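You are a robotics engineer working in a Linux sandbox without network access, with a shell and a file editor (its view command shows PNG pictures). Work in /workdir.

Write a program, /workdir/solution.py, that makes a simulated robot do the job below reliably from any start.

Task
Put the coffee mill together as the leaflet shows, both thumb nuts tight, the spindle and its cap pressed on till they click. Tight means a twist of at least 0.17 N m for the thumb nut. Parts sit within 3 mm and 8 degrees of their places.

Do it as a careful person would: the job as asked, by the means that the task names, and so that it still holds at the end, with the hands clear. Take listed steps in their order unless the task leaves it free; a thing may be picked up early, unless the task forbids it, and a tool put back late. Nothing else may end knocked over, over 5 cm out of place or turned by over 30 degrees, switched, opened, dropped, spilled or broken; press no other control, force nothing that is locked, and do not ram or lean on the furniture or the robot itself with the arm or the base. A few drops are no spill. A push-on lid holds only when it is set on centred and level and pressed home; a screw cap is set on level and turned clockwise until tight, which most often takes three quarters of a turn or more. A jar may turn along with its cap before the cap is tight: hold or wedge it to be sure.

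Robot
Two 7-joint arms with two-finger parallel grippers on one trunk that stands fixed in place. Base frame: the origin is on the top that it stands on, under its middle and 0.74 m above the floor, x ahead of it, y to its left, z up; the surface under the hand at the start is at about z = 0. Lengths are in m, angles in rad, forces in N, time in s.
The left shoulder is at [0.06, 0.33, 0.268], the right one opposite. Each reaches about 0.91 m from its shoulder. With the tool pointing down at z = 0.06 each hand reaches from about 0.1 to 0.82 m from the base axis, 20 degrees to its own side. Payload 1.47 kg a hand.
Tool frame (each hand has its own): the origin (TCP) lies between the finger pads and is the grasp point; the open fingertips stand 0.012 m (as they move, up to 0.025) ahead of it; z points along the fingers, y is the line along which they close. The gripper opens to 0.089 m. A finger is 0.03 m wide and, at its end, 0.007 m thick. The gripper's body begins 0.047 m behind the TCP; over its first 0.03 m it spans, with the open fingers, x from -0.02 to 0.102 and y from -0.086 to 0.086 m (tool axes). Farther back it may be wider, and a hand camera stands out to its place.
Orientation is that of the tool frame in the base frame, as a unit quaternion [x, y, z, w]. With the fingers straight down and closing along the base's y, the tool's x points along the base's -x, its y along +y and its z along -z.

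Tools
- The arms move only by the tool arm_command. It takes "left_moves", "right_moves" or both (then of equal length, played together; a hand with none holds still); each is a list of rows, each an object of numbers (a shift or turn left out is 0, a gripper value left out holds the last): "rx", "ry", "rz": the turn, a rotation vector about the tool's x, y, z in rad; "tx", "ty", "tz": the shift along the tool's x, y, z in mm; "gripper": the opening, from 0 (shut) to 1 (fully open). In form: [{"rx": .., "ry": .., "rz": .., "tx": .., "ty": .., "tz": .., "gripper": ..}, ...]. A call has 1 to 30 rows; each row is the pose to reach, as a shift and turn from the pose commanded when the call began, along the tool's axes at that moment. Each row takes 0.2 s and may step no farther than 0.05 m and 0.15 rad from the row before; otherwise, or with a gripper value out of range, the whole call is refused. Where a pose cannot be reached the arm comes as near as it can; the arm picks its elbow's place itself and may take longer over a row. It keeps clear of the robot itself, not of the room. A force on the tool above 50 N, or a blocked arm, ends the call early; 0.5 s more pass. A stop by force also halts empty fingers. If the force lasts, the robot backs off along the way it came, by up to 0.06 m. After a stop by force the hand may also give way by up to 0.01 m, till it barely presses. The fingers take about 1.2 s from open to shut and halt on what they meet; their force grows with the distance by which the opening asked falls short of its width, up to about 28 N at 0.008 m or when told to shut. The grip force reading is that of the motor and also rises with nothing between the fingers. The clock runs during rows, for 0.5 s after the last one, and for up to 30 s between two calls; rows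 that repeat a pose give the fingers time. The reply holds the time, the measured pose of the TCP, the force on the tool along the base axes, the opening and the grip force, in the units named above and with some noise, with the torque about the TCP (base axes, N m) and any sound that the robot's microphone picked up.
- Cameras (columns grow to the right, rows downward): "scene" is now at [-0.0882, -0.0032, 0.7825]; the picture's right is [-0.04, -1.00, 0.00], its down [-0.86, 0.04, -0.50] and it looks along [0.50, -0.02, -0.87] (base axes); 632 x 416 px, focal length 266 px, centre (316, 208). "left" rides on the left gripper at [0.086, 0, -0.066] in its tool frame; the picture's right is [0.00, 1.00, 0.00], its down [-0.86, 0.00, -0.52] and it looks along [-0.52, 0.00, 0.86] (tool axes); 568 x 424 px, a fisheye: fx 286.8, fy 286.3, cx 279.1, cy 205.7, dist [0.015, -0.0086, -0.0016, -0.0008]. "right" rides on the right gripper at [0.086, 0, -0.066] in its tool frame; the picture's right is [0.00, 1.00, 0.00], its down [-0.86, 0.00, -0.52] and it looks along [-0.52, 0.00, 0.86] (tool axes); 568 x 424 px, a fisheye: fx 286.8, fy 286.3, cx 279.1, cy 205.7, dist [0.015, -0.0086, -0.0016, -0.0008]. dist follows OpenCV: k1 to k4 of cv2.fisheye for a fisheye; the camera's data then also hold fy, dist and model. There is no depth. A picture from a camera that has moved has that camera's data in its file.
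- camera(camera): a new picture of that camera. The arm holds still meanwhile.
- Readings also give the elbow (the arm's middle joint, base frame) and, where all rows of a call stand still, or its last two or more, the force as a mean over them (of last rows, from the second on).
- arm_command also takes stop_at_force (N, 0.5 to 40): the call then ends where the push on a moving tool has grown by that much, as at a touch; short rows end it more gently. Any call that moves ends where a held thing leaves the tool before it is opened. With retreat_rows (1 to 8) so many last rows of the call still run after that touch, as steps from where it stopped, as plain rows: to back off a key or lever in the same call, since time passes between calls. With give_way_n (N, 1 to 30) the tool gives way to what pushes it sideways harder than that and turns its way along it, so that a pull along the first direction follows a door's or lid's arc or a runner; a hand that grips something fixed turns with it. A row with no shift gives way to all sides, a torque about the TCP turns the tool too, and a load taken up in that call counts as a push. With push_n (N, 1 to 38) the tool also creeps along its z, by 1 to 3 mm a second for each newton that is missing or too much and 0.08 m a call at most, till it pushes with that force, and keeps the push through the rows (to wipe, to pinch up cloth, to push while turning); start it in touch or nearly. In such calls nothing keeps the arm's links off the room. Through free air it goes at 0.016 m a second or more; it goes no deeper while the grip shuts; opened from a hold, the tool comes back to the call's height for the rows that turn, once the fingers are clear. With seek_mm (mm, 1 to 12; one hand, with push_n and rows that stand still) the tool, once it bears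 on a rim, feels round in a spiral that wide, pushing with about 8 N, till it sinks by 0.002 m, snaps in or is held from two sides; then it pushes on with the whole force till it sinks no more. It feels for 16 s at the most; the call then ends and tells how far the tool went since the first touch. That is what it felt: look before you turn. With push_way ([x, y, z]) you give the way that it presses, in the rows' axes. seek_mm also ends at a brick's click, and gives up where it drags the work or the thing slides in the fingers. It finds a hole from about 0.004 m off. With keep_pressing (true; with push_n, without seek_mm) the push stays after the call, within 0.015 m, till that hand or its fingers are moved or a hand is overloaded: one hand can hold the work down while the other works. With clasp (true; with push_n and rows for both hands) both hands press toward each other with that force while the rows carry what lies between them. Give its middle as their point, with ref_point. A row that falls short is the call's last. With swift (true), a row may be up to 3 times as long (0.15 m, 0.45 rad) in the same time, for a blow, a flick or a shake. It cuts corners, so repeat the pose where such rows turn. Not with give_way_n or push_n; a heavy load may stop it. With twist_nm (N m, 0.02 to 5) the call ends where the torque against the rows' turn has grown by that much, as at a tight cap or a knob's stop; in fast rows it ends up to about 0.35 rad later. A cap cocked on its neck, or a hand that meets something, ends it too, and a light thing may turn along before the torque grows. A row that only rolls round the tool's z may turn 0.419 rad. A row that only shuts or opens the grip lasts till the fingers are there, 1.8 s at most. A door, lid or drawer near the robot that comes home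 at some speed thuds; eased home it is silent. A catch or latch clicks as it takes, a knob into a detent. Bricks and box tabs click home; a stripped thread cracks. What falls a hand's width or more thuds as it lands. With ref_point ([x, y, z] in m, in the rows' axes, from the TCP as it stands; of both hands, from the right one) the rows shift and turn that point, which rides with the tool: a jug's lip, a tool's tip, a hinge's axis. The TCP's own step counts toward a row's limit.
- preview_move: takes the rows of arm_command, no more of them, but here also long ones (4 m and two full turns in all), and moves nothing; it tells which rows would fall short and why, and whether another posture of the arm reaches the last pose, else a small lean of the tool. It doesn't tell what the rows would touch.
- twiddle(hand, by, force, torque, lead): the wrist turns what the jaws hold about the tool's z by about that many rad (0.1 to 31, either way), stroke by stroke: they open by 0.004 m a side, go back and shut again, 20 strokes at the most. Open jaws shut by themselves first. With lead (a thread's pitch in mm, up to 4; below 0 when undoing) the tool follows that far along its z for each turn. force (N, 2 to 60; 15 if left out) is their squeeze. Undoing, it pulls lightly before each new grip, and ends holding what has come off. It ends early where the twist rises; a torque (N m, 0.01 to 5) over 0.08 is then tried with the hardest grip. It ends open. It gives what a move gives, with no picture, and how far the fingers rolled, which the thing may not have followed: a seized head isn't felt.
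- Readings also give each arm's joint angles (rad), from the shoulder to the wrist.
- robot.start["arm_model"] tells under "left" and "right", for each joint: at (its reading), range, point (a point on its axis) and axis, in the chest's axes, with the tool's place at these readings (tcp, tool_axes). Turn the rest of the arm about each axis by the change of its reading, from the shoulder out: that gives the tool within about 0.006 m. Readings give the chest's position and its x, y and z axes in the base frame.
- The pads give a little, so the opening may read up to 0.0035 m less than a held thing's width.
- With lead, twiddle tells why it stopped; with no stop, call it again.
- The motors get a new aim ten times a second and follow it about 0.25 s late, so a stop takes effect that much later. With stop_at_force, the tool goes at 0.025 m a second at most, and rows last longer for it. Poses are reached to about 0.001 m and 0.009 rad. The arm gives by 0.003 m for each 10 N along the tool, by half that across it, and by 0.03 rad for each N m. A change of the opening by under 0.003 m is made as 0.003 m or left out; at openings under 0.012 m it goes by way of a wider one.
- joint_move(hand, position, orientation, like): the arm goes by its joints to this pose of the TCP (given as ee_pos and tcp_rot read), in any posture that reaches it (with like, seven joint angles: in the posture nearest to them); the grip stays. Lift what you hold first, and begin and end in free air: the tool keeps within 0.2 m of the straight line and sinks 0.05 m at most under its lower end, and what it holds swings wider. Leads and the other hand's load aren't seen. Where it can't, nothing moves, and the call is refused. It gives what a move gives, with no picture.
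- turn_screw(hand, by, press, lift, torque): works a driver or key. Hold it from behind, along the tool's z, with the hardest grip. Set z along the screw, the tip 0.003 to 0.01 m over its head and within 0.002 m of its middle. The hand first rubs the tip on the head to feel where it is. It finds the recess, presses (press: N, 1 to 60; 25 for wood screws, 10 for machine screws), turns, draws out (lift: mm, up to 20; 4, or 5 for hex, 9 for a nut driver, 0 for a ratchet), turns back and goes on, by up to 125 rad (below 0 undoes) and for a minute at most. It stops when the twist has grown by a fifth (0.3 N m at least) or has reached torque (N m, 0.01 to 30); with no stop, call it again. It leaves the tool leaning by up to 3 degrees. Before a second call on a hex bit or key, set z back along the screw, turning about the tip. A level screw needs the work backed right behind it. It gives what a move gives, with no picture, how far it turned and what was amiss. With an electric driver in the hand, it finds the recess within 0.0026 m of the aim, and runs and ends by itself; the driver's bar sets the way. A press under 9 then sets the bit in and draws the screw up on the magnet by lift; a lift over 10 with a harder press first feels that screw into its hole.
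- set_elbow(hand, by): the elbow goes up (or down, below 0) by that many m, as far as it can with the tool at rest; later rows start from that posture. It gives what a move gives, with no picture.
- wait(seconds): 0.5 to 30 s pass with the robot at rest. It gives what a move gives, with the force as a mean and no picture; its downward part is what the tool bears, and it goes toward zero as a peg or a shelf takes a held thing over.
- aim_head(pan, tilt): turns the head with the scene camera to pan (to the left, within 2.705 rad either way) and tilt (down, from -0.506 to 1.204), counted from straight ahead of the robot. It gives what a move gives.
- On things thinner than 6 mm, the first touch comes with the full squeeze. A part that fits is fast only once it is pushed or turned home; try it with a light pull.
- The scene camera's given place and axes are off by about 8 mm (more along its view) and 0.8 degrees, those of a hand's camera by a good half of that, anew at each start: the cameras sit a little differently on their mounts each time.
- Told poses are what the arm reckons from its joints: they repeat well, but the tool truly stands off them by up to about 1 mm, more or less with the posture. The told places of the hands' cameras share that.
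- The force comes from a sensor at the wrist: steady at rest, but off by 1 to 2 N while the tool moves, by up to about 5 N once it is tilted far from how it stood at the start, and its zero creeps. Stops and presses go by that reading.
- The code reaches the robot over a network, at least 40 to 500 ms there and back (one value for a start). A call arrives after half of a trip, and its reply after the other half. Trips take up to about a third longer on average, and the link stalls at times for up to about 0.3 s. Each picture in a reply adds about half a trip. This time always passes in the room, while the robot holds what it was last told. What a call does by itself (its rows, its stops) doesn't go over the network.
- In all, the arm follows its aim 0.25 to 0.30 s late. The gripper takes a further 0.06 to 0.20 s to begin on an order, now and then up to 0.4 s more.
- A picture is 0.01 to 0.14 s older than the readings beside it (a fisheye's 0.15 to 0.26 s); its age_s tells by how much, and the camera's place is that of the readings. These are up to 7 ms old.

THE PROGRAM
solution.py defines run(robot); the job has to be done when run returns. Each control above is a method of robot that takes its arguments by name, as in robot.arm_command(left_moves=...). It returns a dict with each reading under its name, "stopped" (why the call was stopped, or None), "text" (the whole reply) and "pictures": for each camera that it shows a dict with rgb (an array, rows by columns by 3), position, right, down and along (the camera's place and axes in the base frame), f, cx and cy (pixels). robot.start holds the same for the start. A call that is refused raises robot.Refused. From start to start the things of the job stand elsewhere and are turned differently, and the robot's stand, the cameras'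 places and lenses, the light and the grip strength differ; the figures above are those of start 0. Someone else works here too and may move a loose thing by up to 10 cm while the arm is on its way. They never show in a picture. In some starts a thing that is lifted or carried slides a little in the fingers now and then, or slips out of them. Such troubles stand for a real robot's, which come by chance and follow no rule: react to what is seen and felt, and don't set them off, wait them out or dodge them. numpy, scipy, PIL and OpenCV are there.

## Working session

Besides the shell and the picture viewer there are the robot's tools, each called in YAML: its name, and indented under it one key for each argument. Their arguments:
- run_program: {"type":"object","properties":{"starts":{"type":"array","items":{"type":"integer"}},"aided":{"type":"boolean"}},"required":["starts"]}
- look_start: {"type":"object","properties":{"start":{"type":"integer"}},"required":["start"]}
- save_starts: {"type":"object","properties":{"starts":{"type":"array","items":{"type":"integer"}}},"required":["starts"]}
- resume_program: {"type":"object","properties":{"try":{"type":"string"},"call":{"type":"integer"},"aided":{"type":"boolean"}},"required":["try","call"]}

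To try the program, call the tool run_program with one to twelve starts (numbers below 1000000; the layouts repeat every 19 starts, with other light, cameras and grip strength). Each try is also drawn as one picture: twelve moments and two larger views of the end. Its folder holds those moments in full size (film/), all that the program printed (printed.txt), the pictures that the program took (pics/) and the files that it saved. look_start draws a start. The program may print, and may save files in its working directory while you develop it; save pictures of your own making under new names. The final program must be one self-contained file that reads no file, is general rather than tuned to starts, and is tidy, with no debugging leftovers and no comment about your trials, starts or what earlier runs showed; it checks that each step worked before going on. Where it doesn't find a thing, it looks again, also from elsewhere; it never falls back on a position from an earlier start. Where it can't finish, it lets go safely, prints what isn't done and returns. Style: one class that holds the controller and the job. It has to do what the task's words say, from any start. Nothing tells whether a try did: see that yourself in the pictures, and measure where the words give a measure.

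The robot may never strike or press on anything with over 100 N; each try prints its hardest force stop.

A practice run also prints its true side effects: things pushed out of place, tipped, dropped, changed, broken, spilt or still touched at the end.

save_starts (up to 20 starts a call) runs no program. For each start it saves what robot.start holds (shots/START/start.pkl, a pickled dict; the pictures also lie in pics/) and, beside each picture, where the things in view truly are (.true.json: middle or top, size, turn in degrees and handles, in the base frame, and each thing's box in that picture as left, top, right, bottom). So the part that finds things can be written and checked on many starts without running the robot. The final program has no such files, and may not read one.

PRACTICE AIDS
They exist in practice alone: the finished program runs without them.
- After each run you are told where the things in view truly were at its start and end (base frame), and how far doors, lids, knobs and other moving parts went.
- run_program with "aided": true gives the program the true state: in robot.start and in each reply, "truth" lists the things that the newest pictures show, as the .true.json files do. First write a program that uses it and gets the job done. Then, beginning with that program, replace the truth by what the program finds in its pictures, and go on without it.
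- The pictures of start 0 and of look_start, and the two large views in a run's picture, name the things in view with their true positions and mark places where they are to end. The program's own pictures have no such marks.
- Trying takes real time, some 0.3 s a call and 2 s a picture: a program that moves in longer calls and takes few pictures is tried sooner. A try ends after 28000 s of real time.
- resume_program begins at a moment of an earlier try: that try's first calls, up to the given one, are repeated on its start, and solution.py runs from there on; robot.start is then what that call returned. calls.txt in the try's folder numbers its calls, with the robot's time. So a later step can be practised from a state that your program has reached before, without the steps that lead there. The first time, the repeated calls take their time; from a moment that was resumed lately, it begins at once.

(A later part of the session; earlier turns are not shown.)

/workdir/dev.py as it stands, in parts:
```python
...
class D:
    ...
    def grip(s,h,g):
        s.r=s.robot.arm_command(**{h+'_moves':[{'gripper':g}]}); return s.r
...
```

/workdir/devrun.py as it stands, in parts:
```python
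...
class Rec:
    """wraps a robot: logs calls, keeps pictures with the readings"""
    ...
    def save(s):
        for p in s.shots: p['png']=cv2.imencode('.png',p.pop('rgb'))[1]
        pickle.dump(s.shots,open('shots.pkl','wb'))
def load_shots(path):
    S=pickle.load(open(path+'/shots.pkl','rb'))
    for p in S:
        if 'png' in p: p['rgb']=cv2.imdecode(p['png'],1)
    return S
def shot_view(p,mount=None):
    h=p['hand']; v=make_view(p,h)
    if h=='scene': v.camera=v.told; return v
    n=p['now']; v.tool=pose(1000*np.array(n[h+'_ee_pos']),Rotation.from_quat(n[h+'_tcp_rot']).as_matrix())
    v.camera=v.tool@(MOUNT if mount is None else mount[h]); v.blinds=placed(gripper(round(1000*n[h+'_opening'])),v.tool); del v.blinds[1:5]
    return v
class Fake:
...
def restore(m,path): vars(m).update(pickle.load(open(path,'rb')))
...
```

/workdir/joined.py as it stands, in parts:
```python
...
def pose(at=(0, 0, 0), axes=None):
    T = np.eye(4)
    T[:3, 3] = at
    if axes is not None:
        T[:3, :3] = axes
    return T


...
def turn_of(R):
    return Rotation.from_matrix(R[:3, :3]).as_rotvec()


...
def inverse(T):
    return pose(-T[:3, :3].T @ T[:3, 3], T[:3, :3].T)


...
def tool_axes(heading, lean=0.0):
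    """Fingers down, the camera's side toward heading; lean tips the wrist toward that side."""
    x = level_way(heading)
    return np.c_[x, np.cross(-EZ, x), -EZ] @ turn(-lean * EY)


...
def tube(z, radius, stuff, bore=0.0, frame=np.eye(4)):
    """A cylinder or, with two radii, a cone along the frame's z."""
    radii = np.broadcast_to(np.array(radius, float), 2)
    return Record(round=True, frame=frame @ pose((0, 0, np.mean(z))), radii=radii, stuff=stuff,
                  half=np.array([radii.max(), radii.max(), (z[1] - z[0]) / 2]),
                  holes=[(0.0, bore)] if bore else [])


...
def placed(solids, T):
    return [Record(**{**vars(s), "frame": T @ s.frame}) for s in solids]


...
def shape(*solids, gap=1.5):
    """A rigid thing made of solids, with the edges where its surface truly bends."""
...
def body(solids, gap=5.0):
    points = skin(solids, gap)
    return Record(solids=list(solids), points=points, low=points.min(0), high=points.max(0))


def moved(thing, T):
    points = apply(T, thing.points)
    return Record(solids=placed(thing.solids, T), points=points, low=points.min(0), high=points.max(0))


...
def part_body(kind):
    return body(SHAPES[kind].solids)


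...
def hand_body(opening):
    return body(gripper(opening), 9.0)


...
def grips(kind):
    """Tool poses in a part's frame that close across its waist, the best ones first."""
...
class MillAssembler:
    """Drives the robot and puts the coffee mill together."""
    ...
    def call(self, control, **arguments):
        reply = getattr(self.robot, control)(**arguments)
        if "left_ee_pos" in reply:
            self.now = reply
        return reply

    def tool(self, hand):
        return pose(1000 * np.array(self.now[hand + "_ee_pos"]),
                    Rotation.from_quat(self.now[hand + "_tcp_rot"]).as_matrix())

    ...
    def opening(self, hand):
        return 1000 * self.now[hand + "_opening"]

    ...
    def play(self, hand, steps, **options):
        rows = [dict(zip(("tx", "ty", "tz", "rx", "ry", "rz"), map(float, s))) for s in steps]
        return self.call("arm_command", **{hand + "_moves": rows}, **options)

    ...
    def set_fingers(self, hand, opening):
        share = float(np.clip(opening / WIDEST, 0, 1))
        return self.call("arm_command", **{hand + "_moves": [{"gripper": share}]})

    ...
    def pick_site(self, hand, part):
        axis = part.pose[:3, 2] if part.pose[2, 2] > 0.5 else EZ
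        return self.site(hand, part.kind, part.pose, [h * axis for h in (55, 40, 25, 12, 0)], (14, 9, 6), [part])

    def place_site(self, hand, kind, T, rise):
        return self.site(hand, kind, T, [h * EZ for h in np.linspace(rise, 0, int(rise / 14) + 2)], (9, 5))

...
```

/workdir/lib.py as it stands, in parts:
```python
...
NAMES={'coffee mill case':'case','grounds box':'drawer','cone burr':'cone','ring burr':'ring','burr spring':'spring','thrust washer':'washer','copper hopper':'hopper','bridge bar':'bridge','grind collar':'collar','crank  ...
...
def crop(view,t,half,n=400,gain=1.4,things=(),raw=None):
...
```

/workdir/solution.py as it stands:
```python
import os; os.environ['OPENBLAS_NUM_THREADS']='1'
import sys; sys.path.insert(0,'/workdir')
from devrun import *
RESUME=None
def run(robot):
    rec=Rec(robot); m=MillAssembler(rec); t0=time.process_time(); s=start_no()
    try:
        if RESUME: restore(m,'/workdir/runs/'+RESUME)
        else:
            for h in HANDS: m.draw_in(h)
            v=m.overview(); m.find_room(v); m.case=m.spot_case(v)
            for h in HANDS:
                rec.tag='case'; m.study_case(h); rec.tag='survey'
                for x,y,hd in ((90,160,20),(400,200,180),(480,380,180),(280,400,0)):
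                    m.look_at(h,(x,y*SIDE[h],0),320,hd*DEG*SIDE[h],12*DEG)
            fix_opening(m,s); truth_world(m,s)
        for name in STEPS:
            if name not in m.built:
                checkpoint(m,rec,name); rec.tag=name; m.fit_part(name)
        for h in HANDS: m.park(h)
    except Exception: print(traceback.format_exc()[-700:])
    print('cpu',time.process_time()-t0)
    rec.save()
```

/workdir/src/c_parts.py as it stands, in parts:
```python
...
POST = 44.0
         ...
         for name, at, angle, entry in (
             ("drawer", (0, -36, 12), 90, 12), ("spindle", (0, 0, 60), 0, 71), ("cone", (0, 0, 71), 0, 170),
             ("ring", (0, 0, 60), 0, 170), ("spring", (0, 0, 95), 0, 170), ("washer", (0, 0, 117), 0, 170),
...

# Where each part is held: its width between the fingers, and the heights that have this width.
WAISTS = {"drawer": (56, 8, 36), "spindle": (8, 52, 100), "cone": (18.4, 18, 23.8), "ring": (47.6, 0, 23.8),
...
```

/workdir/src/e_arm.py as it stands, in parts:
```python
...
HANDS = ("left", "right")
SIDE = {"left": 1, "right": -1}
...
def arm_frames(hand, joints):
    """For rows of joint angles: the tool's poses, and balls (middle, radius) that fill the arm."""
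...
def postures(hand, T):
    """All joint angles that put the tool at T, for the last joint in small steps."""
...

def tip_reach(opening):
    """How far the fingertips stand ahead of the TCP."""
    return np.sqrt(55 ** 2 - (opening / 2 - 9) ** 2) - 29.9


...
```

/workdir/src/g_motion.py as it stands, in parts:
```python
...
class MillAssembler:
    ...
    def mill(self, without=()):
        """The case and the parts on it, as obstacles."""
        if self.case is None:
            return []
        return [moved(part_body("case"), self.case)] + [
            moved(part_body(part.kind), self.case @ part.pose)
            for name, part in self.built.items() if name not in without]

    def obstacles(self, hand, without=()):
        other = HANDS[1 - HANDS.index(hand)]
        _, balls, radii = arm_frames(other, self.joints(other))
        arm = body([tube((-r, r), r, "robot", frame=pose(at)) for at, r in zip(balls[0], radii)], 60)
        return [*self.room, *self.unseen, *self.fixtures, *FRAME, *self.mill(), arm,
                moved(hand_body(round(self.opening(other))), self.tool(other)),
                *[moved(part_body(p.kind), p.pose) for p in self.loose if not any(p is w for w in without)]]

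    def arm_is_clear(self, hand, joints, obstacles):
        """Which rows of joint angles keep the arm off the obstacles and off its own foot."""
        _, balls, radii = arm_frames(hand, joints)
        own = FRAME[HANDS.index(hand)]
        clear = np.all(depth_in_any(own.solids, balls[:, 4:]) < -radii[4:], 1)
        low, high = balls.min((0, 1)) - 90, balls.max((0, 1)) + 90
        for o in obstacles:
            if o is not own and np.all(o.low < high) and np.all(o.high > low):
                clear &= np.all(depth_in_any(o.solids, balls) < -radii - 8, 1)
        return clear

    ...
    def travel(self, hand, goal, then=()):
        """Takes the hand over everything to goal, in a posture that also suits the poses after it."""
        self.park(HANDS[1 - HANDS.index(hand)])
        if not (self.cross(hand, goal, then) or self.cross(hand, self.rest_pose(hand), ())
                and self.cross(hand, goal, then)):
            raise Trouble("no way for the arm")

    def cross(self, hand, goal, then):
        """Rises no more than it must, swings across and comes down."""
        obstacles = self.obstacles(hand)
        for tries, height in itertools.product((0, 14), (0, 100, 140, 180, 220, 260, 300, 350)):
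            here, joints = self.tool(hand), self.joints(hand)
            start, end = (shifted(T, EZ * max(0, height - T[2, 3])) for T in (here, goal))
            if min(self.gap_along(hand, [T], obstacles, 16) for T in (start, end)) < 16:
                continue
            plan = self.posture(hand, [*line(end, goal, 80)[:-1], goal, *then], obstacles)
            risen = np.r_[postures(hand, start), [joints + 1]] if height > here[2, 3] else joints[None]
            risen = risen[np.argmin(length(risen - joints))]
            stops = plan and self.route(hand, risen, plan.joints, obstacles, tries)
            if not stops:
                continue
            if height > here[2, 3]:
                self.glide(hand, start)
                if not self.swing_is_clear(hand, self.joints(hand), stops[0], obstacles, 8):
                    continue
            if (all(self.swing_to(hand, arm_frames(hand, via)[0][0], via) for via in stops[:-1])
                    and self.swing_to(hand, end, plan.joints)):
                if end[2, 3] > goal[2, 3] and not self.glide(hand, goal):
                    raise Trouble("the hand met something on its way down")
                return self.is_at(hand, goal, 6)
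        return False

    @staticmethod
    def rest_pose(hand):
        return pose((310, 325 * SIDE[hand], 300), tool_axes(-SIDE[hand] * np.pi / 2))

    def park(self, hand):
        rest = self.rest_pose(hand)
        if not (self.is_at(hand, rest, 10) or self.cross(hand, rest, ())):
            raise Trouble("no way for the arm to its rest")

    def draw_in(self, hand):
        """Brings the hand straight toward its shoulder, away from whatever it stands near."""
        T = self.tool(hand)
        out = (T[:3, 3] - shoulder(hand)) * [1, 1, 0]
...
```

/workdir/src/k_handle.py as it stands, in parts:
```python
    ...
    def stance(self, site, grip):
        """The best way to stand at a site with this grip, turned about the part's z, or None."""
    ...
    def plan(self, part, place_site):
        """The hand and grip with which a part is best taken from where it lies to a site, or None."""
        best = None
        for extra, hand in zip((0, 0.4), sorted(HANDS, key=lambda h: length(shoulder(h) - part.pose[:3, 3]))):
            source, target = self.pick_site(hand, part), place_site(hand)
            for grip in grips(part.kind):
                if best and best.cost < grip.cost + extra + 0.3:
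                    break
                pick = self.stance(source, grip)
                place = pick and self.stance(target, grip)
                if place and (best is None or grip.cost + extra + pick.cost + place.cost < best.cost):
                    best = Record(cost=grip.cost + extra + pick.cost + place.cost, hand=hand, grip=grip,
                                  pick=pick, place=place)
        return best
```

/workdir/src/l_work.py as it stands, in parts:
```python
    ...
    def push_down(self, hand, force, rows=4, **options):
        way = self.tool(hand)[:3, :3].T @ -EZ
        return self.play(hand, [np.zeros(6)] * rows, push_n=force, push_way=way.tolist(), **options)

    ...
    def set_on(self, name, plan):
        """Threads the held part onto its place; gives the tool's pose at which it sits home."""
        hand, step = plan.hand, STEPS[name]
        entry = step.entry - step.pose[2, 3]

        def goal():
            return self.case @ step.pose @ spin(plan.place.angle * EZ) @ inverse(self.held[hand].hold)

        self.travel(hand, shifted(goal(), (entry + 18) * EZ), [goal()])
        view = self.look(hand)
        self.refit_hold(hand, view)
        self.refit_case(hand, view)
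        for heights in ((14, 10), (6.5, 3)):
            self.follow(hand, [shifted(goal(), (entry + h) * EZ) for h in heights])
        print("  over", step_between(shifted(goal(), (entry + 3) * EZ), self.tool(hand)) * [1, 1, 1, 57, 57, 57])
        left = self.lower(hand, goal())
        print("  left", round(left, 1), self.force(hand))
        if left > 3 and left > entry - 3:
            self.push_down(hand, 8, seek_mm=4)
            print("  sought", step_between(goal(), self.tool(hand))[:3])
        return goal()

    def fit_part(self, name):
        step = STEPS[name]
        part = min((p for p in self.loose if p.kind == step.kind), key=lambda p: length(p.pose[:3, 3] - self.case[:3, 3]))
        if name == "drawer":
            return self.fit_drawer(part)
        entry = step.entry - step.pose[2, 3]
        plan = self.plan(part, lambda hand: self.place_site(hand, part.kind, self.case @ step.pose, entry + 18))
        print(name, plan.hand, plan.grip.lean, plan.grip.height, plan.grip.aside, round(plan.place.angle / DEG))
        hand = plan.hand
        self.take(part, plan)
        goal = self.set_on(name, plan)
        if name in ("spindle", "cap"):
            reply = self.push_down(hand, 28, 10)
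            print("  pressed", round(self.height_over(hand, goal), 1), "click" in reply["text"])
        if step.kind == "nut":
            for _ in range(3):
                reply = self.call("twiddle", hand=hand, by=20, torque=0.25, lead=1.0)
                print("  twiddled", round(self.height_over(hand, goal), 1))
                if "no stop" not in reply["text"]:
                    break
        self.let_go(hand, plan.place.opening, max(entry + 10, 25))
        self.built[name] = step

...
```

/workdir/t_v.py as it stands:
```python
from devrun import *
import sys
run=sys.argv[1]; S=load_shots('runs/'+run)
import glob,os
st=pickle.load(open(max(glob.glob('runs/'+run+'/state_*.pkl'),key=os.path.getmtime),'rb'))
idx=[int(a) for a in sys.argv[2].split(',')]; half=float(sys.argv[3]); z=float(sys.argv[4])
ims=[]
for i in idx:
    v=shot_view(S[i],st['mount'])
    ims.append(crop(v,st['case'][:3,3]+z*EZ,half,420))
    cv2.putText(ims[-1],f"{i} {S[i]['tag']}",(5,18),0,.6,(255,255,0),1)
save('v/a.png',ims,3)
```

View /workdir/v/a.png

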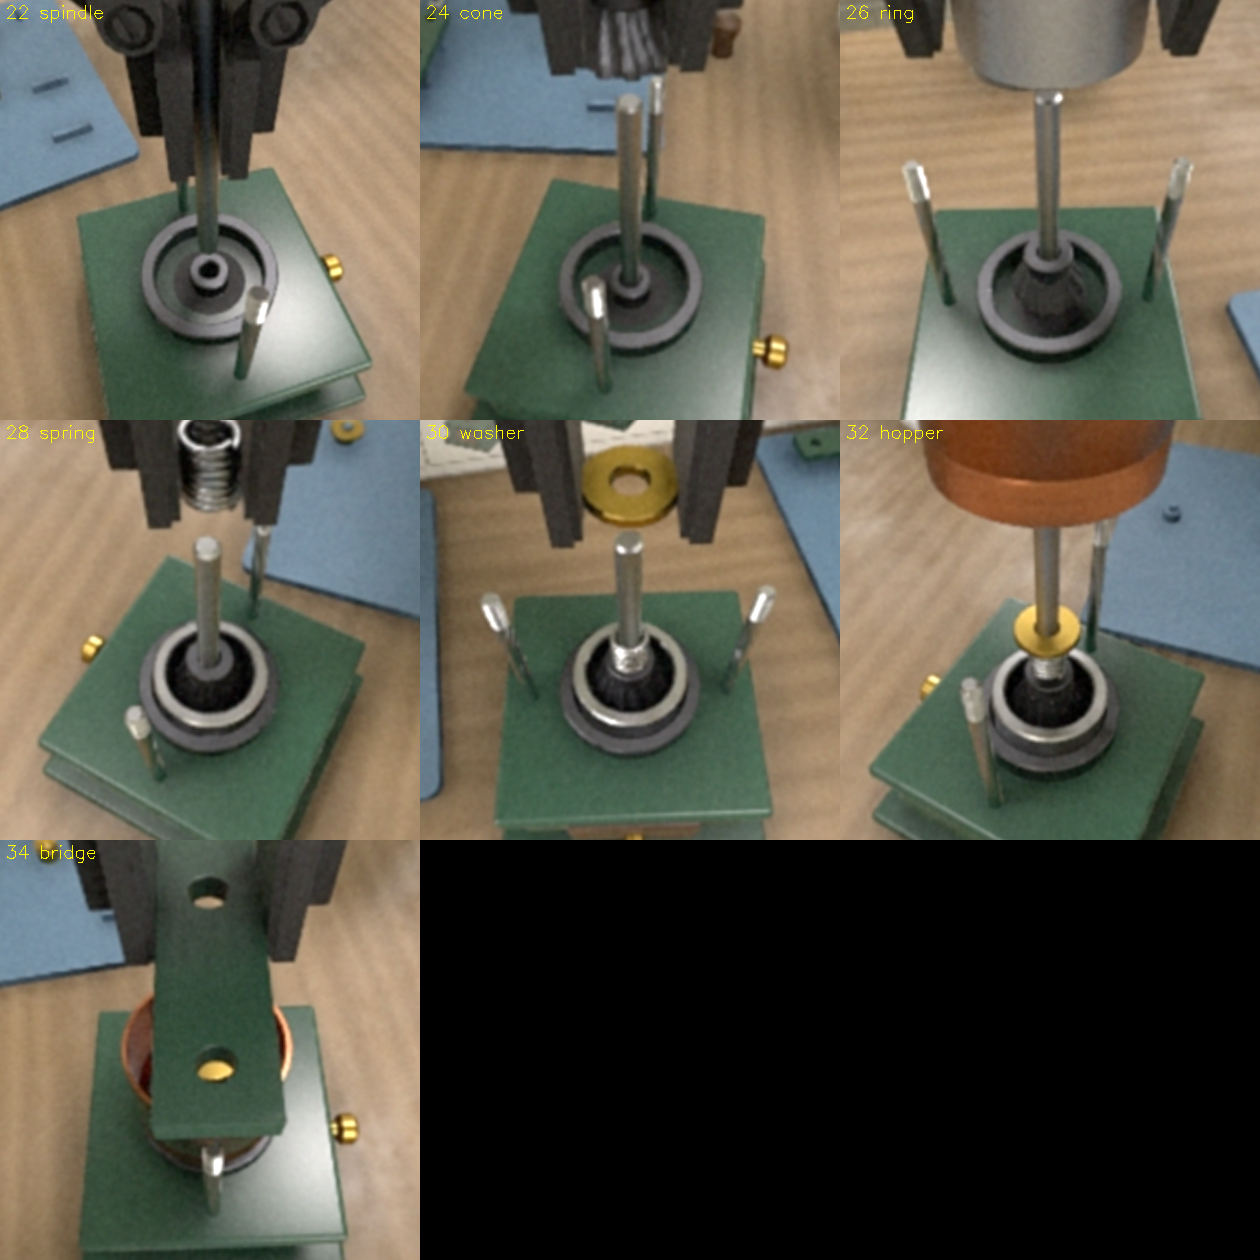

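```bash
cd /workdir; cat > t_h.py <<'E'
from devrun import *
run='013_start0'; S=load_shots('runs/'+run)
st=pickle.load(open('runs/'+run+'/state_first_nut.pkl','rb'))
C=st['case']
def f(kind,z,idx,sl=(1,1,6)):
    vs=[shot_view(S[i],st['mount']) for i in idx]
    r=fit(vs,SHAPES[kind],C@pose((0,0,z)),[*sl,.02,.02,1e-4],(6,3,2),others=placed(SHAPES['case'].solids,C))
    print(kind,idx,(inverse(C)@r.pose)[:3,3],np.degrees(turn_of(inverse(C)@r.pose)),round(r.support,2),r.spread[:3])
SHAPES['top']=shape(tube((-25,0),3.9,'steel'),gap=.7)
for z in (162,166,170): f('top',z,[24,26,28,30])
f('cone',71,[26]); f('ring',61,[28,30,32]); f('washer',117,[32]); f('hopper',71,[34])
vs=[shot_view(S[i],st['mount']) for i in [24,26,28,30]]
ims=[crop(v,C[:3,3]+165*EZ,15,400,things=[(SHAPES['spindle'],C@pose((0,0,60)))]) for v in vs]
save('v/a.png',ims,4)
for p in S[20:]:
    print(p['tag'],[(NAMES.get(t['name'],t['name']),np.round(np.array(t['centre'])*1000,1).tolist()) for t in (p['truth'] or []) if abs(t['centre'][0]-.284)<.01 and abs(t['centre'][1]+.033)<.01 and 'case' not in t['name']])
E
python t_h.py
```

```text
top [24, 26, 28, 30] [  0.51  -0.   161.32] [0.58 0.17 0.  ] 0.32 [0.14 0.13 0.25]
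top [24, 26, 28, 30] [  0.29  -0.01 169.09] [ 0.11 -0.48  0.  ] 0.34 [0.11 0.11 0.15]
top [24, 26, 28, 30] [  0.29   0.01 169.09] [ 0.07 -0.48  0.  ] 0.34 [0.11 0.11 0.15]
cone [26] [ 0.92  0.04 72.81] [-1.65 -0.68  0.  ] 0.41 [0.22 0.79 1.3 ]
ring [28, 30, 32] [ 0.06  0.23 59.55] [-0.21  0.66 -0.  ] 0.58 [0.2  0.18 0.25]
washer [32] [ -0.03  -1.1  117.18] [ 0.16  0.02 -0.  ] 0.57 [0.74 0.43 1.03]
hopper [34] [ 1.    1.04 72.65] [-0.16  0.44 -0.  ] 0.26 [0.39 0.25 0.59]
drawer []
spindle []
spindle [('spindle', [284.0, -34.0, 145.0])]
cone [('spindle', [284.0, -33.0, 115.0])]
cone [('cone', [285.0, -33.0, 201.0]), ('spindle', [284.0, -33.0, 115.0])]
ring [('cone', [285.0, -33.0, 84.0]), ('spindle', [284.0, -33.0, 115.0])]
ring [('cone', [285.0, -33.0, 84.0]), ('ring', [284.0, -32.0, 200.0]), ('spindle', [284.0, -33.0, 115.0])]
spring [('cone', [285.0, -33.0, 84.0]), ('ring', [285.0, -33.0, 72.0]), ('spindle', [284.0, -33.0, 115.0])]
spring [('cone', [285.0, -33.0, 84.0]), ('ring', [285.0, -33.0, 72.0]), ('spring', [285.0, -32.0, 199.0]), ('spindle', [284.0, -33.0, 115.0])]
washer [('cone', [285.0, -33.0, 84.0]), ('ring', [285.0, -33.0, 72.0]), ('spindle', [284.0, -33.0, 115.0])]
washer [('cone', [285.0, -33.0, 84.0]), ('ring', [285.0, -33.0, 72.0]), ('spring', [284.0, -33.0, 107.0]), ('washer', [285.0, -33.0, 189.0]), ('spindle', [284.0, -33.0, 115.0])]
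hopper [('cone', [285.0, -33.0, 84.0]), ('ring', [285.0, -33.0, 72.0]), ('washer', [284.0, -33.0, 119.0]), ('spindle', [284.0, -33.0, 115.0])]
hopper [('cone', [285.0, -33.0, 84.0]), ('ring', [285.0, -33.0, 72.0]), ('spring', [284.0, -33.0, 107.0]), ('washer', [284.0, -33.0, 119.0]), ('hopper', [284.0, -33.0, 213.0]), ('spindle', [284.0, -33.0, 115.0])]
bridge [('cone', [285.0, -33.0, 84.0]), ('ring', [285.0, -33.0, 72.0]), ('washer', [284.0, -33.0, 119.0]), ('hopper', [285.0, -34.0, 97.0]), ('spindle', [284.0, -33.0, 115.0])]
bridge [('cone', [285.0, -33.0, 84.0]), ('ring', [285.0, -33.0, 72.0]), ('washer', [284.0, -33.0, 119.0]), ('hopper', [285.0, -34.0, 97.0]), ('bridge', [284.0, -33.0, 191.0]), ('spindle', [284.0, -33.0, 115.0])]
```

View /workdir/v/a.png

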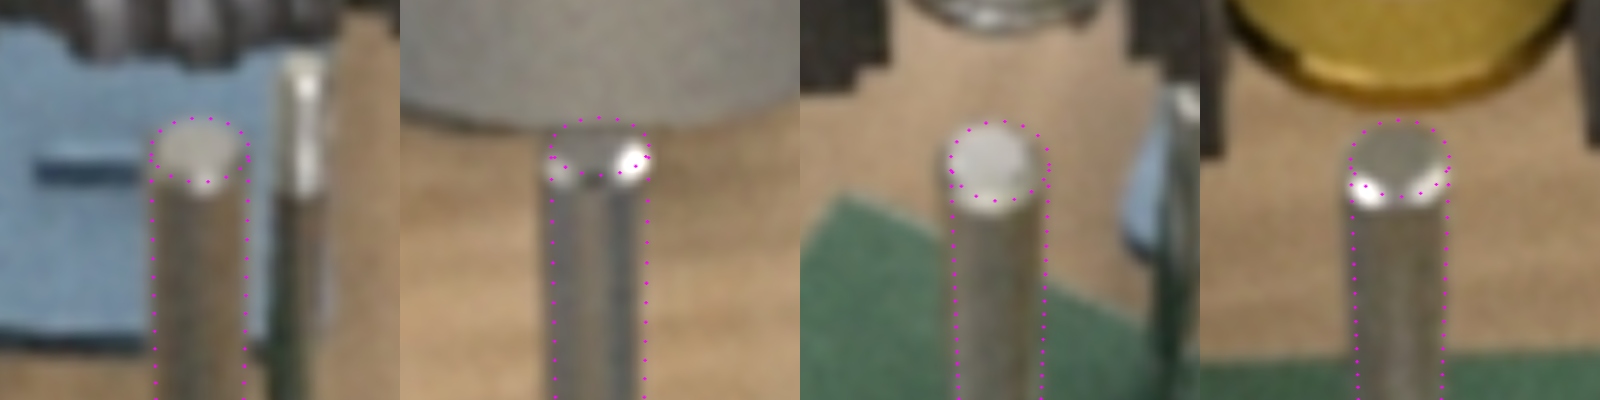

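```bash
cd /workdir; python - <<'E'
p='src/c_parts.py'; s=open(p).read()
a=s.index('             ("drawer", (0, -36, 12)'); b=s.index('# Where each part is held')
s=s[:a]+'''             ("drawer", (0, -36, 12), 90, 12), ("spindle", (0, 0, 60), 0, 72), ("cone", (0, 0, 72), 0, 170),
             ("ring", (0, 0, 60), 0, 170), ("spring", (0, 0, 96), 0, 170), ("washer", (0, 0, 117.6), 0, 170),
             ("hopper", (0, 0, 72), 0, 170), ("bridge", (0, 0, 122.3), 0, 170),
             ("first nut", (-POST, 0, 129), 0, 143), ("second nut", (POST, 0, 129), 0, 143),
             ("collar", (0, 0, 129), 0, 170), ("crank", (0, 0, 147), 0, 170), ("cap", (0, 0, 159), 0, 170),
             ("grip", (76, 0, 152.5), 0, 172))}

'''+s[b:]
open(p,'w').write(s)
p='src/k_handle.py'; s=open(p).read()
s=s.replace('''                    break
                pick = self.stance(source, grip)''','''                    break
                if part.kind == "nut" and grip.lean:
                    continue
                pick = self.stance(source, grip)''')
open(p,'w').write(s)
p='src/l_work.py'; s=open(p).read()
s=s.replace('''if left > 3 and left > entry - 3:''','''if left > 3 and left > entry - 3 and step.kind != "nut":''')
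s=s.replace('''self.push_down(hand, 28, 10)''','''self.push_down(hand, 18, 6)''').replace('"click" in reply["text"]','"snap" in reply["text"]')
s=s.replace('''            for _ in range(3):''','''            for _ in range(2):''').replace('''                if "no stop" not in reply["text"]:
                    break
''','')
open(p,'w').write(s)
E
sed -i "s#^RESUME=.*#RESUME='013_start0/state_first_nut.pkl'#" solution.py; grep -n "^227\|^228\|^226" runs/013_start0/calls.txt | cut -c1-200
```

```text
226:226 425.3 s arm_command
227:227 426.7 s arm_command
228:228 433.7 s arm_command
```

resume_program:
  try: "013_start0"
  call: 227
  aided: true

```text
start 0: the program ran to its end; ended at 427 s after 0 calls; force stops 0; side effects: none; picture: runs/014_start0/film.png
truly, at the start (base frame, m): coffee mill case middle [0.284, -0.033, 0.072], turned -100.0 degrees; grounds box middle [0.286, 0.11, 0.027], turned -116.0 degrees; cone burr middle [0.441, 0.22, 0.02], turned 150.0 degrees; ring burr middle [0.452, 0.311, 0.02], turned 108.0 degrees; burr spring middle [0.394, 0.229, 0.019], turned -29.0 degrees; thrust washer middle [0.31, 0.2, 0.018], turned -90.0 degrees; copper hopper middle [0.18, 0.239, 0.025], turned -135.0 degrees; bridge bar middle [0.46, -0.25, 0.02], turned -90.0 degrees; grind collar middle [0.461, -0.463, 0.009], turned 127.0 degrees; crank arm middle [0.47, -0.373, 0.021], turned 89.0 degrees; crank grip middle [0.224, -0.293, 0.018], turned 90.0 degrees; mill spindle middle [0.46, 0.115, 0.063], turned -90.0 degrees; thumb nut middle [0.632, -0.347, 0.007], turned 39.0 degrees; thumb nut middle [0.35, -0.366, 0.015], turned 177.0 degrees; spindle cap middle [0.358, -0.281, 0.016], turned -89.0 degrees; blue crank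 board middle [0.38, -0.295, 0.01], turned -90.0 degrees
truly, at the end (base frame, m): coffee mill case middle [0.284, -0.033, 0.072], turned -100.0 degrees; grounds box middle [0.264, -0.03, 0.031], turned -100.0 degrees; cone burr middle [0.285, -0.033, 0.084], turned -116.0 degrees; ring burr middle [0.285, -0.033, 0.072], turned 111.0 degrees; burr spring middle [0.284, -0.033, 0.107], turned -32.0 degrees; thrust washer middle [0.284, -0.033, 0.119], turned -11.0 degrees; copper hopper middle [0.285, -0.034, 0.097], turned -175.0 degrees; bridge bar middle [0.285, -0.033, 0.126], turned 80.0 degrees; grind collar middle [0.461, -0.463, 0.009], turned 127.0 degrees; crank arm middle [0.47, -0.373, 0.021], turned 89.0 degrees; crank grip middle [0.224, -0.293, 0.018], turned 90.0 degrees; mill spindle middle [0.284, -0.033, 0.115], turned 97.0 degrees; thumb nut middle [0.632, -0.347, 0.007], turned 39.0 degrees; thumb nut middle [0.35, -0.366, 0.015], turned 177.0 degrees; spindle cap middle [0.358, -0.281, 0.016], turned -89.0 degrees; blue crank board middle [0.38, -0.295, 0.01], turned -90.0 degrees
Traceback (most recent call last):
  File "solution.py", line 19, in run
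    checkpoint(m,rec,name); rec.tag=name; m.fit_part(name)
                                          ~~~~~~~~~~^^^^^^
  File "/workdir/joined.py", line 1147, in fit_part
    print(name, plan.hand, plan.grip.lean, plan.grip.height, plan.grip.aside, round(plan.place.angle / DEG))
                ^^^^^^^^^
AttributeError: 'NoneType' object has no attribute 'hand'

cpu 0.5236151510000001
```

```bash
cd /workdir; cat > t_p.py <<'E'
from devrun import *
S=load_shots('runs/013_start0')
m=MillAssembler(Fake(S[-1]['now'])); restore(m,'runs/013_start0/state_first_nut.pkl')
for g in grips('nut')[:8]: print(g.lean,g.height,g.aside,round(g.cost,2))
print(len(grips('nut')),[ (g.height) for g in grips('nut') if g.lean==0])
for part in [p for p in m.loose if p.kind=='nut']:
  for hand in HANDS:
    a=m.pick_site(hand,part); b=m.place_site(hand,'nut',m.case@STEPS['first nut'].pose,32)
    for g in grips('nut'):
        if not g.lean: print(part.pose[:3,3],hand,g.height,m.stance(a,g) is not None,m.stance(b,g) is not None)
E
python t_p.py
```

```text
0 1 0 0.38
0 2.5 0 0.43
0 4 0 0.5
0 5 0 0.56
0 7 0 0.72
0 8.5 0 0.91
9 1 0 0.99
9 2.5 0 1.04
120 [1, 2.5, 4, 5, 7, 8.5]
[ 632. -347.    0.] left 1 False True
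[ 632. -347.    0.] left 2.5 False True
[ 632. -347.    0.] left 4 False True
[ 632. -347.    0.] left 5 False True
[ 632. -347.    0.] left 7 False True
[ 632. -347.    0.] left 8.5 False True
[ 632. -347.    0.] right 1 True False
[ 632. -347.    0.] right 2.5 True False
[ 632. -347.    0.] right 4 True False
[ 632. -347.    0.] right 5 True False
[ 632. -347.    0.] right 7 True False
[ 632. -347.    0.] right 8.5 True False
[ 350. -366.    8.] left 1 False True
[ 350. -366.    8.] left 2.5 False True
[ 350. -366.    8.] left 4 False True
[ 350. -366.    8.] left 5 False True
[ 350. -366.    8.] left 7 False True
[ 350. -366.    8.] left 8.5 False True
[ 350. -366.    8.] right 1 True False
[ 350. -366.    8.] right 2.5 True False
[ 350. -366.    8.] right 4 True False
[ 350. -366.    8.] right 5 True False
[ 350. -366.    8.] right 7 True False
[ 350. -366.    8.] right 8.5 True False
```

```bash
cd /workdir; python - <<'E'
p='src/g_motion.py'; s=open(p).read()
old=s[s.index('    def obstacles(self, hand, without=()):'):s.index('    def arm_is_clear')]
new='''    def obstacles(self, hand, without=(), parked=True):
        """What a hand has to keep off, with the other arm at its rest or else where it now is."""
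        other = HANDS[1 - HANDS.index(hand)]
        joints = rest_joints(other) if parked else self.joints(other)
        tools, balls, radii = arm_frames(other, joints)
        arm = body([tube((-r, r), r, "robot", frame=pose(at)) for at, r in zip(balls[0], radii)], 60)
        return [*self.room, *self.unseen, *self.fixtures, *FRAME, *self.mill(), arm, moved(hand_body(89), tools[0]),
                *[moved(part_body(p.kind), p.pose) for p in self.loose if not any(p is w for w in without)]]

'''
s=s.replace(old,new)
s=s.replace('''        """Rises no more than it must, swings across and comes down."""
        obstacles = self.obstacles(hand)''','''        """Rises no more than it must, swings across and comes down."""
        obstacles = self.obstacles(hand, parked=False)''')
s=s.replace('''    @staticmethod
    def rest_pose(hand):
        return pose((310, 325 * SIDE[hand], 300), tool_axes(-SIDE[hand] * np.pi / 2))

''','').replace('self.rest_pose(','rest_pose(')
open(p,'w').write(s)
p='src/e_arm.py'; s=open(p).read()
s=s.replace('''def tip_reach(''','''def rest_pose(hand):
    return pose((310, 325 * SIDE[hand], 300), tool_axes(-SIDE[hand] * np.pi / 2))


@lru_cache(None)
def rest_joints(hand):
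    q = postures(hand, rest_pose(hand))
    return q[np.argmin(q[:, 2] ** 2 + q[:, 4] ** 2 + (q[:, 5] < 0))]


def tip_reach(''')
open(p,'w').write(s)
E
python t_p.py | tail -24 | awk 'NR%6==1'; python -c "
from devrun import *
S=load_shots('runs/013_start0'); print(rest_joints('right'),S[-1]['now']['right_joint angles'])"
```

```text
[ 632. -347.    0.] left 1 False True
[ 632. -347.    0.] right 1 True True
[ 350. -366.    8.] left 1 False True
[ 350. -366.    8.] right 1 True True
[ 0.02 -0.81 -0.    2.49 -0.    1.46 -1.55] [0.005, -0.805, 0.01, 2.491, 0.007, 1.457, -1.56]
```

resume_program:
  try: "013_start0"
  call: 227
  aided: true

```text
start 0: the program ran to its end; ended at 846 s after 108 calls; force stops 0; side effects: none; picture: runs/015_start0/film.png
truly, at the start (base frame, m): coffee mill case middle [0.284, -0.033, 0.072], turned -100.0 degrees; grounds box middle [0.286, 0.11, 0.027], turned -116.0 degrees; cone burr middle [0.441, 0.22, 0.02], turned 150.0 degrees; ring burr middle [0.452, 0.311, 0.02], turned 108.0 degrees; burr spring middle [0.394, 0.229, 0.019], turned -29.0 degrees; thrust washer middle [0.31, 0.2, 0.018], turned -90.0 degrees; copper hopper middle [0.18, 0.239, 0.025], turned -135.0 degrees; bridge bar middle [0.46, -0.25, 0.02], turned -90.0 degrees; grind collar middle [0.461, -0.463, 0.009], turned 127.0 degrees; crank arm middle [0.47, -0.373, 0.021], turned 89.0 degrees; crank grip middle [0.224, -0.293, 0.018], turned 90.0 degrees; mill spindle middle [0.46, 0.115, 0.063], turned -90.0 degrees; thumb nut middle [0.632, -0.347, 0.007], turned 39.0 degrees; thumb nut middle [0.35, -0.366, 0.015], turned 177.0 degrees; spindle cap middle [0.358, -0.281, 0.016], turned -89.0 degrees; blue crank board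 middle [0.38, -0.295, 0.01], turned -90.0 degrees
truly, at the end (base frame, m): coffee mill case middle [0.284, -0.033, 0.072], turned -100.0 degrees; grounds box middle [0.264, -0.03, 0.031], turned -100.0 degrees; ring burr middle [0.285, -0.033, 0.072], turned 111.0 degrees; copper hopper middle [0.285, -0.034, 0.097], turned -175.0 degrees; bridge bar middle [0.284, -0.033, 0.126], turned 79.0 degrees; grind collar middle [0.284, -0.033, 0.139], turned 124.0 degrees; crank arm middle [0.278, -0.069, 0.159], turned -99.0 degrees; crank grip middle [0.224, -0.293, 0.018], turned 90.0 degrees; mill spindle middle [0.284, -0.033, 0.115], turned 97.0 degrees; thumb nut middle [0.276, -0.076, 0.137], turned -7.0 degrees; thumb nut middle [0.292, 0.01, 0.137], turned 117.0 degrees; spindle cap middle [0.284, -0.033, 0.169], turned -30.0 degrees; blue crank board middle [0.38, -0.295, 0.01], turned -90.0 degrees; blue burr board middle [0.38, 0.195, 0.017], turned -90.0 degrees; coffee mill leaflet middle [0.6, -0.05, 0.133], turned -90.0 degrees
first nut right 0 4 0 150
  located nut [-0.76  0.19] 0.71
  grasp off [ 0.06 -0.55  0.11] opening 24.5 24.2
  in hand [-0.77  0.09  0.01 -0.03  0.06 -0.  ] 0.77
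  case [-0.32 -0.42 -0.02] 0.52
  over [-0.08  0.26 -0.31 -0.2   0.1   0.32]
  left 6.8 [ 0.  -0.1  0.8]
  twiddled 4.1
  twiddled 1.0
second nut right 0 1 0 0
  located nut [1.   0.06] 0.63
  grasp off [-0.3   0.27 -0.59] opening 24.5 24.2
  in hand [-0.34  0.02 -0.    0.    0.23  0.  ] 0.63
  case [-0.13  0.24 -0.19] 0.41
  over [ 0.34  0.32  0.2   0.02 -0.07  0.06]
  left 6.0 [-0.2  0.   0.6]
  twiddled 2.7
  twiddled -0.9
collar right 0 0 0 180
  located collar [ 0.33 -0.51] 0.6
  grasp off [ 0.3  -0.25 -0.42] opening 29.5 29.8
  in hand [-0.46 -0.04 -0.11  0.   -2.09 -0.  ] 0.53
  case [ 0.24 -0.61  0.35] 0.47
  over [-0.07 -0.19  0.16 -0.34  0.01  0.01]
  left 39.7 [-0.1 -0.3  1.1]
  sought [-0.34  0.06 -0.33]
crank right 0 2.8000000000000007 0 0
  located crank [-0.87 -0.37] 0.49
  grasp off [-0.05 -0.08  0.39] opening 19.2 19.8
  in hand [ 0.63  0.23  0.07 -0.02  0.27  0.42] 0.41
  case [ 0.36  0.08 -0.22] 0.46
  over [0.01 0.05 1.02 0.06 0.03 0.03]
  left 0.9 [-0.3 -0.2  1.4]
cap right 0 4 0 285
  located cap [0.18 0.67] 0.76
  grasp off [-0.48 -0.25 -0.2 ] opening 16.5 17.1
  in hand [-0.49 -0.01  0.04 -0.01  0.7   0.  ] 0.69
  case [0.16 0.17 0.1 ] 0.5
  over [-0.49  0.02  0.35 -0.15  0.09  0.09]
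  left 9.4 [0.  0.5 0.9]
  sought [-0.73  0.6  -0.85]
  pressed -1.8 False
grip left 14 19 0 60
Traceback (most recent call last):
  File "solution.py", line 19, in run
    checkpoint(m,rec,name); rec.tag=name; m.fit_part(name)
                                          ~~~~~~~~~~^^^^^^
  File "/workdir/joined.py", line 1156, in fit_part
    self.take(part, plan)
    ~~~~~~~~~^^^^^^^^^^^^
  File "/workdir/joined.py", line 1078, in take
    self.travel(hand, plan.pick.first, [plan.pick.goal])
    ~~~~~~~~~~~^^^^^^^^^^^^^^^^^^^^^^^^^^^^^^^^^^^^^^^^^
  File "/workdir/joined.py", line 830, in travel
    raise Trouble("no way for the arm")
lib.Trouble: no way for the arm

cpu 5.644847458
```

```bash
cd /workdir; grep -E "twiddle|push_n|stopped|checkpoint|REFUSED" runs/015_start0/log.txt | sed -E "s/'push_way': \[[^]]*\], //" | cut -c1-620; tail -8 runs/015_start0/log.txt | cut -c1-200;  python t_v.py 015_start0 1,3,5,7,9 75 140
```

```text
--- checkpoint first nut after call 0 t 426.7
18 t=458.8 arm_command right {'stop_at_force': 4.0, 'rows': 6, 'last': {'tx': 0.03, 'ty': -0.33, 'tz': 20.31, 'rz': -0.01}} p [292.5, 11.6, 164.7] F [0.0, -0.1, 0.8] M [-0.01, 0.0, 0.0] o 24.0 g 28.0 stopped in row 5 (right hand): the force on the tool changed by as much as was asked; the commanded pose now lies on the row's line, as far along as the tool got
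19 t=522.1 twiddle right {'by': 20, 'torque': 0.25, 'lead': 1.0} p [291.3, 11.0, 162.0] F [-0.1, 0.0, 0.5] M [0.01, -0.02, 0.02] o 36.0 g 0.0 fingers rolled: 18.326 strokes: 7
20 t=584.9 twiddle right {'by': 20, 'torque': 0.25, 'lead': 1.0} p [291.8, 10.9, 158.9] F [-0.1, -0.1, 0.3] M [0.02, 0.0, 0.02] o 36.0 g 0.1 fingers rolled: 15.708 strokes: 6
--- checkpoint second nut after call 22 t 587.6
40 t=615.2 arm_command right {'stop_at_force': 4.0, 'rows': 5, 'last': {'tx': -0.39, 'ty': -0.32, 'tz': 19.8}} p [276.7, -75.2, 161.6] F [-0.2, 0.0, 0.6] M [0.01, -0.06, 0.0] o 24.5 g 28.0 stopped in row 5 (right hand): the force on the tool changed by as much as was asked; the commanded pose now lies on the row's line, as far along as the tool got
41 t=676.4 twiddle right {'by': 20, 'torque': 0.25, 'lead': 1.0} p [276.7, -75.9, 158.3] F [-0.3, 0.1, 0.4] M [-0.01, -0.04, 0.0] o 36.7 g 0.1 fingers rolled: 15.882 strokes: 6
42 t=736.6 twiddle right {'by': 20, 'torque': 0.25, 'lead': 1.0} p [276.7, -76.2, 154.7] F [0.0, 0.0, 0.6] M [0.01, 0.0, 0.02] o 35.5 g 0.0 fingers rolled: 16.406 strokes: 6
--- checkpoint collar after call 44 t 739.3
61 t=767.6 arm_command right {'stop_at_force': 4.0, 'rows': 14, 'last': {'tx': 1.77, 'ty': -0.09, 'tz': 46.8, 'rx': 0.01}} p [284.1, -30.3, 194.0] F [-0.1, -0.3, 1.1] M [-0.04, 0.02, 0.01] o 29.5 g 28.0 stopped in row 4 (right hand): the force on the tool changed by as much as was asked; the commanded pose now lies on the row's line, as far along as the tool got
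62 t=773.1 arm_command right {'push_n': 8, 'seek_mm': 4, 'rows': 4, 'last': {}} p [284.2, -31.0, 154.6] F [-0.5, 0.2, 1.3] M [-0.05, -0.03, 0.03] o 29.5 g 27.8 the right tool went since the first touch: [-0.0002, -0.0008, -0.0391] stopped in row 4 (right hand): it sank and bears again, or is held from two sides; the commanded pose is now the measured one
--- checkpoint crank after call 64 t 776.6
81 t=802.3 arm_command right {'stop_at_force': 4.0, 'rows': 8, 'last': {'tx': 0.12, 'ty': -0.02, 'tz': 27.98}} p [284.4, -31.3, 175.3] F [-0.3, -0.2, 1.4] M [0.0, -0.02, 0.02] o 19.2 g 28.0 stopped in row 8 (right hand): the force on the tool changed by as much as was asked; the commanded pose now lies on the row's line, as far along as the tool got
--- checkpoint cap after call 83 t 804.6
100 t=827.8 arm_command right {'stop_at_force': 4.0, 'rows': 4, 'last': {'tx': 0.25, 'ty': -0.06, 'tz': 16.65}} p [285.1, -32.3, 197.7] F [0.0, 0.5, 0.9] M [-0.05, -0.05, 0.02] o 16.5 g 28.0 stopped in row 4 (right hand): the force on the tool changed by as much as was asked; the commanded pose now lies on the row's line, as far along as the tool got
101 t=833.2 arm_command right {'push_n': 8, 'seek_mm': 4, 'rows': 4, 'last': {}} p [285.1, -32.2, 189.1] F [1.5, 0.5, -1.1] M [0.02, -0.07, 0.04] o 16.5 g 27.5 the right tool went since the first touch: [-0.0001, -0.0001, -0.0012] heard: snap stopped in row 4 (right hand): it sank and bears again, or is held from two sides; the commanded pose is now the measured one
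102 t=835.2 arm_command right {'push_n': 18, 'rows': 6, 'last': {}} p [285.5, -31.9, 186.5] F [-2.5, -7.8, 16.7] M [-0.16, 0.04, 0.06] o 16.5 g 28.0 
--- checkpoint grip after call 104 t 838.2
102 t=835.2 arm_command right {'push_n': 18, 'push_way': [-0.01042104210421042, 0.00956095609560956, 0.9998999899989999], 'rows': 6, 'last': {}} p [285.5, -31.9, 186.5] F [-2.5, -7.8, 16.7] M [-0.16, 
103 t=837.0 arm_command right {'rows': 1, 'last': {'gripper': 0.29}} p [285.5, -32.1, 186.4] F [-0.2, 0.2, 0.6] M [-0.03, -0.03, 0.02] o 25.5 g 0.0 
104 t=838.2 arm_command right {'rows': 2, 'last': {'tx': 0.21, 'ty': -0.24, 'tz': -25.0}} p [284.2, -31.8, 203.5] F [-0.6, 0.1, 0.5] M [-0.01, -0.09, 0.02] o 25.5 g 0.1 
--- checkpoint grip after call 104 t 838.2
105 t=841.2 arm_command left {'rows': 1, 'last': {'gripper': 0.43}} p [310.0, 325.1, 299.3] F [-0.9, -0.2, 0.0] M [0.02, -0.13, 0.01] o 37.5 g 0.0 
106 t=842.2 arm_command right {'rows': 1, 'last': {'tx': 0.14, 'ty': -0.16, 'tz': -16.4}} p [284.5, -32.5, 220.2] F [-0.2, 0.2, 0.6] M [-0.03, -0.04, 0.03] o 25.5 g 0.1 
107 t=844.4 joint_move right {} p [310.1, -325.6, 299.3] F [-0.2, 0.3, 0.6] M [-0.04, -0.02, 0.02] o 25.5 g 0.0 
108 t=845.5 joint_move left {} p [310.0, 325.0, 299.3] F [-0.8, -0.2, 0.0] M [0.01, -0.13, 0.0] o 37.5 g 0.0 
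```

View /workdir/v/a.png

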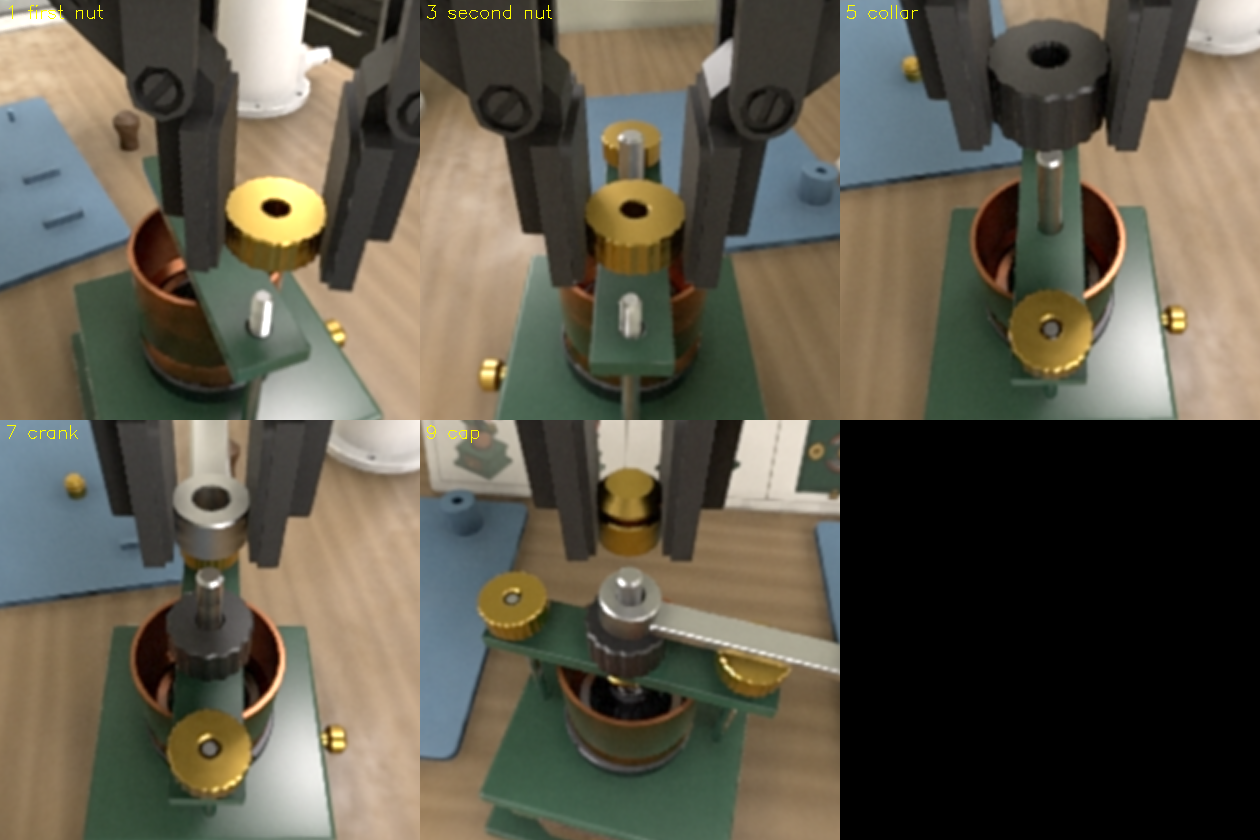

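```bash
cd /workdir; grep -n "twiddle" runs/015_start0/calls.txt; cp solution.py dev_full.py; cat > solution.py <<'E'
import os; os.environ['OPENBLAS_NUM_THREADS']='1'
import sys; sys.path.insert(0,'/workdir')
from devrun import *
def run(robot):
    rec=Rec(robot); m=MillAssembler(rec); h='right'
    for i in range(2):
        r=m.call('twiddle',hand=h,by=20,torque=0.25,lead=1.0)
        print({k:v for k,v in r.items() if not k.startswith(('left','chest','head','right_j','right_e','right_t')) and k not in('pictures','truth','text')}); print(r['text'][-330:]); print(m.tool(h)[:3,3],m.joints(h)[6])
    m.set_fingers(h,0)
    for k in range(5):
        r=m.play(h,[[0,0,0,0,0,.02],[0,0,0,0,0,.02],[0,0,0,0,0,.02]]); print(r['right_moment'],m.joints(h)[6],m.opening(h))
    rec.save()
E
```

```text
246:246 522.1 s twiddle
247:247 584.9 s twiddle
268:268 676.4 s twiddle
269:269 736.6 s twiddle
```

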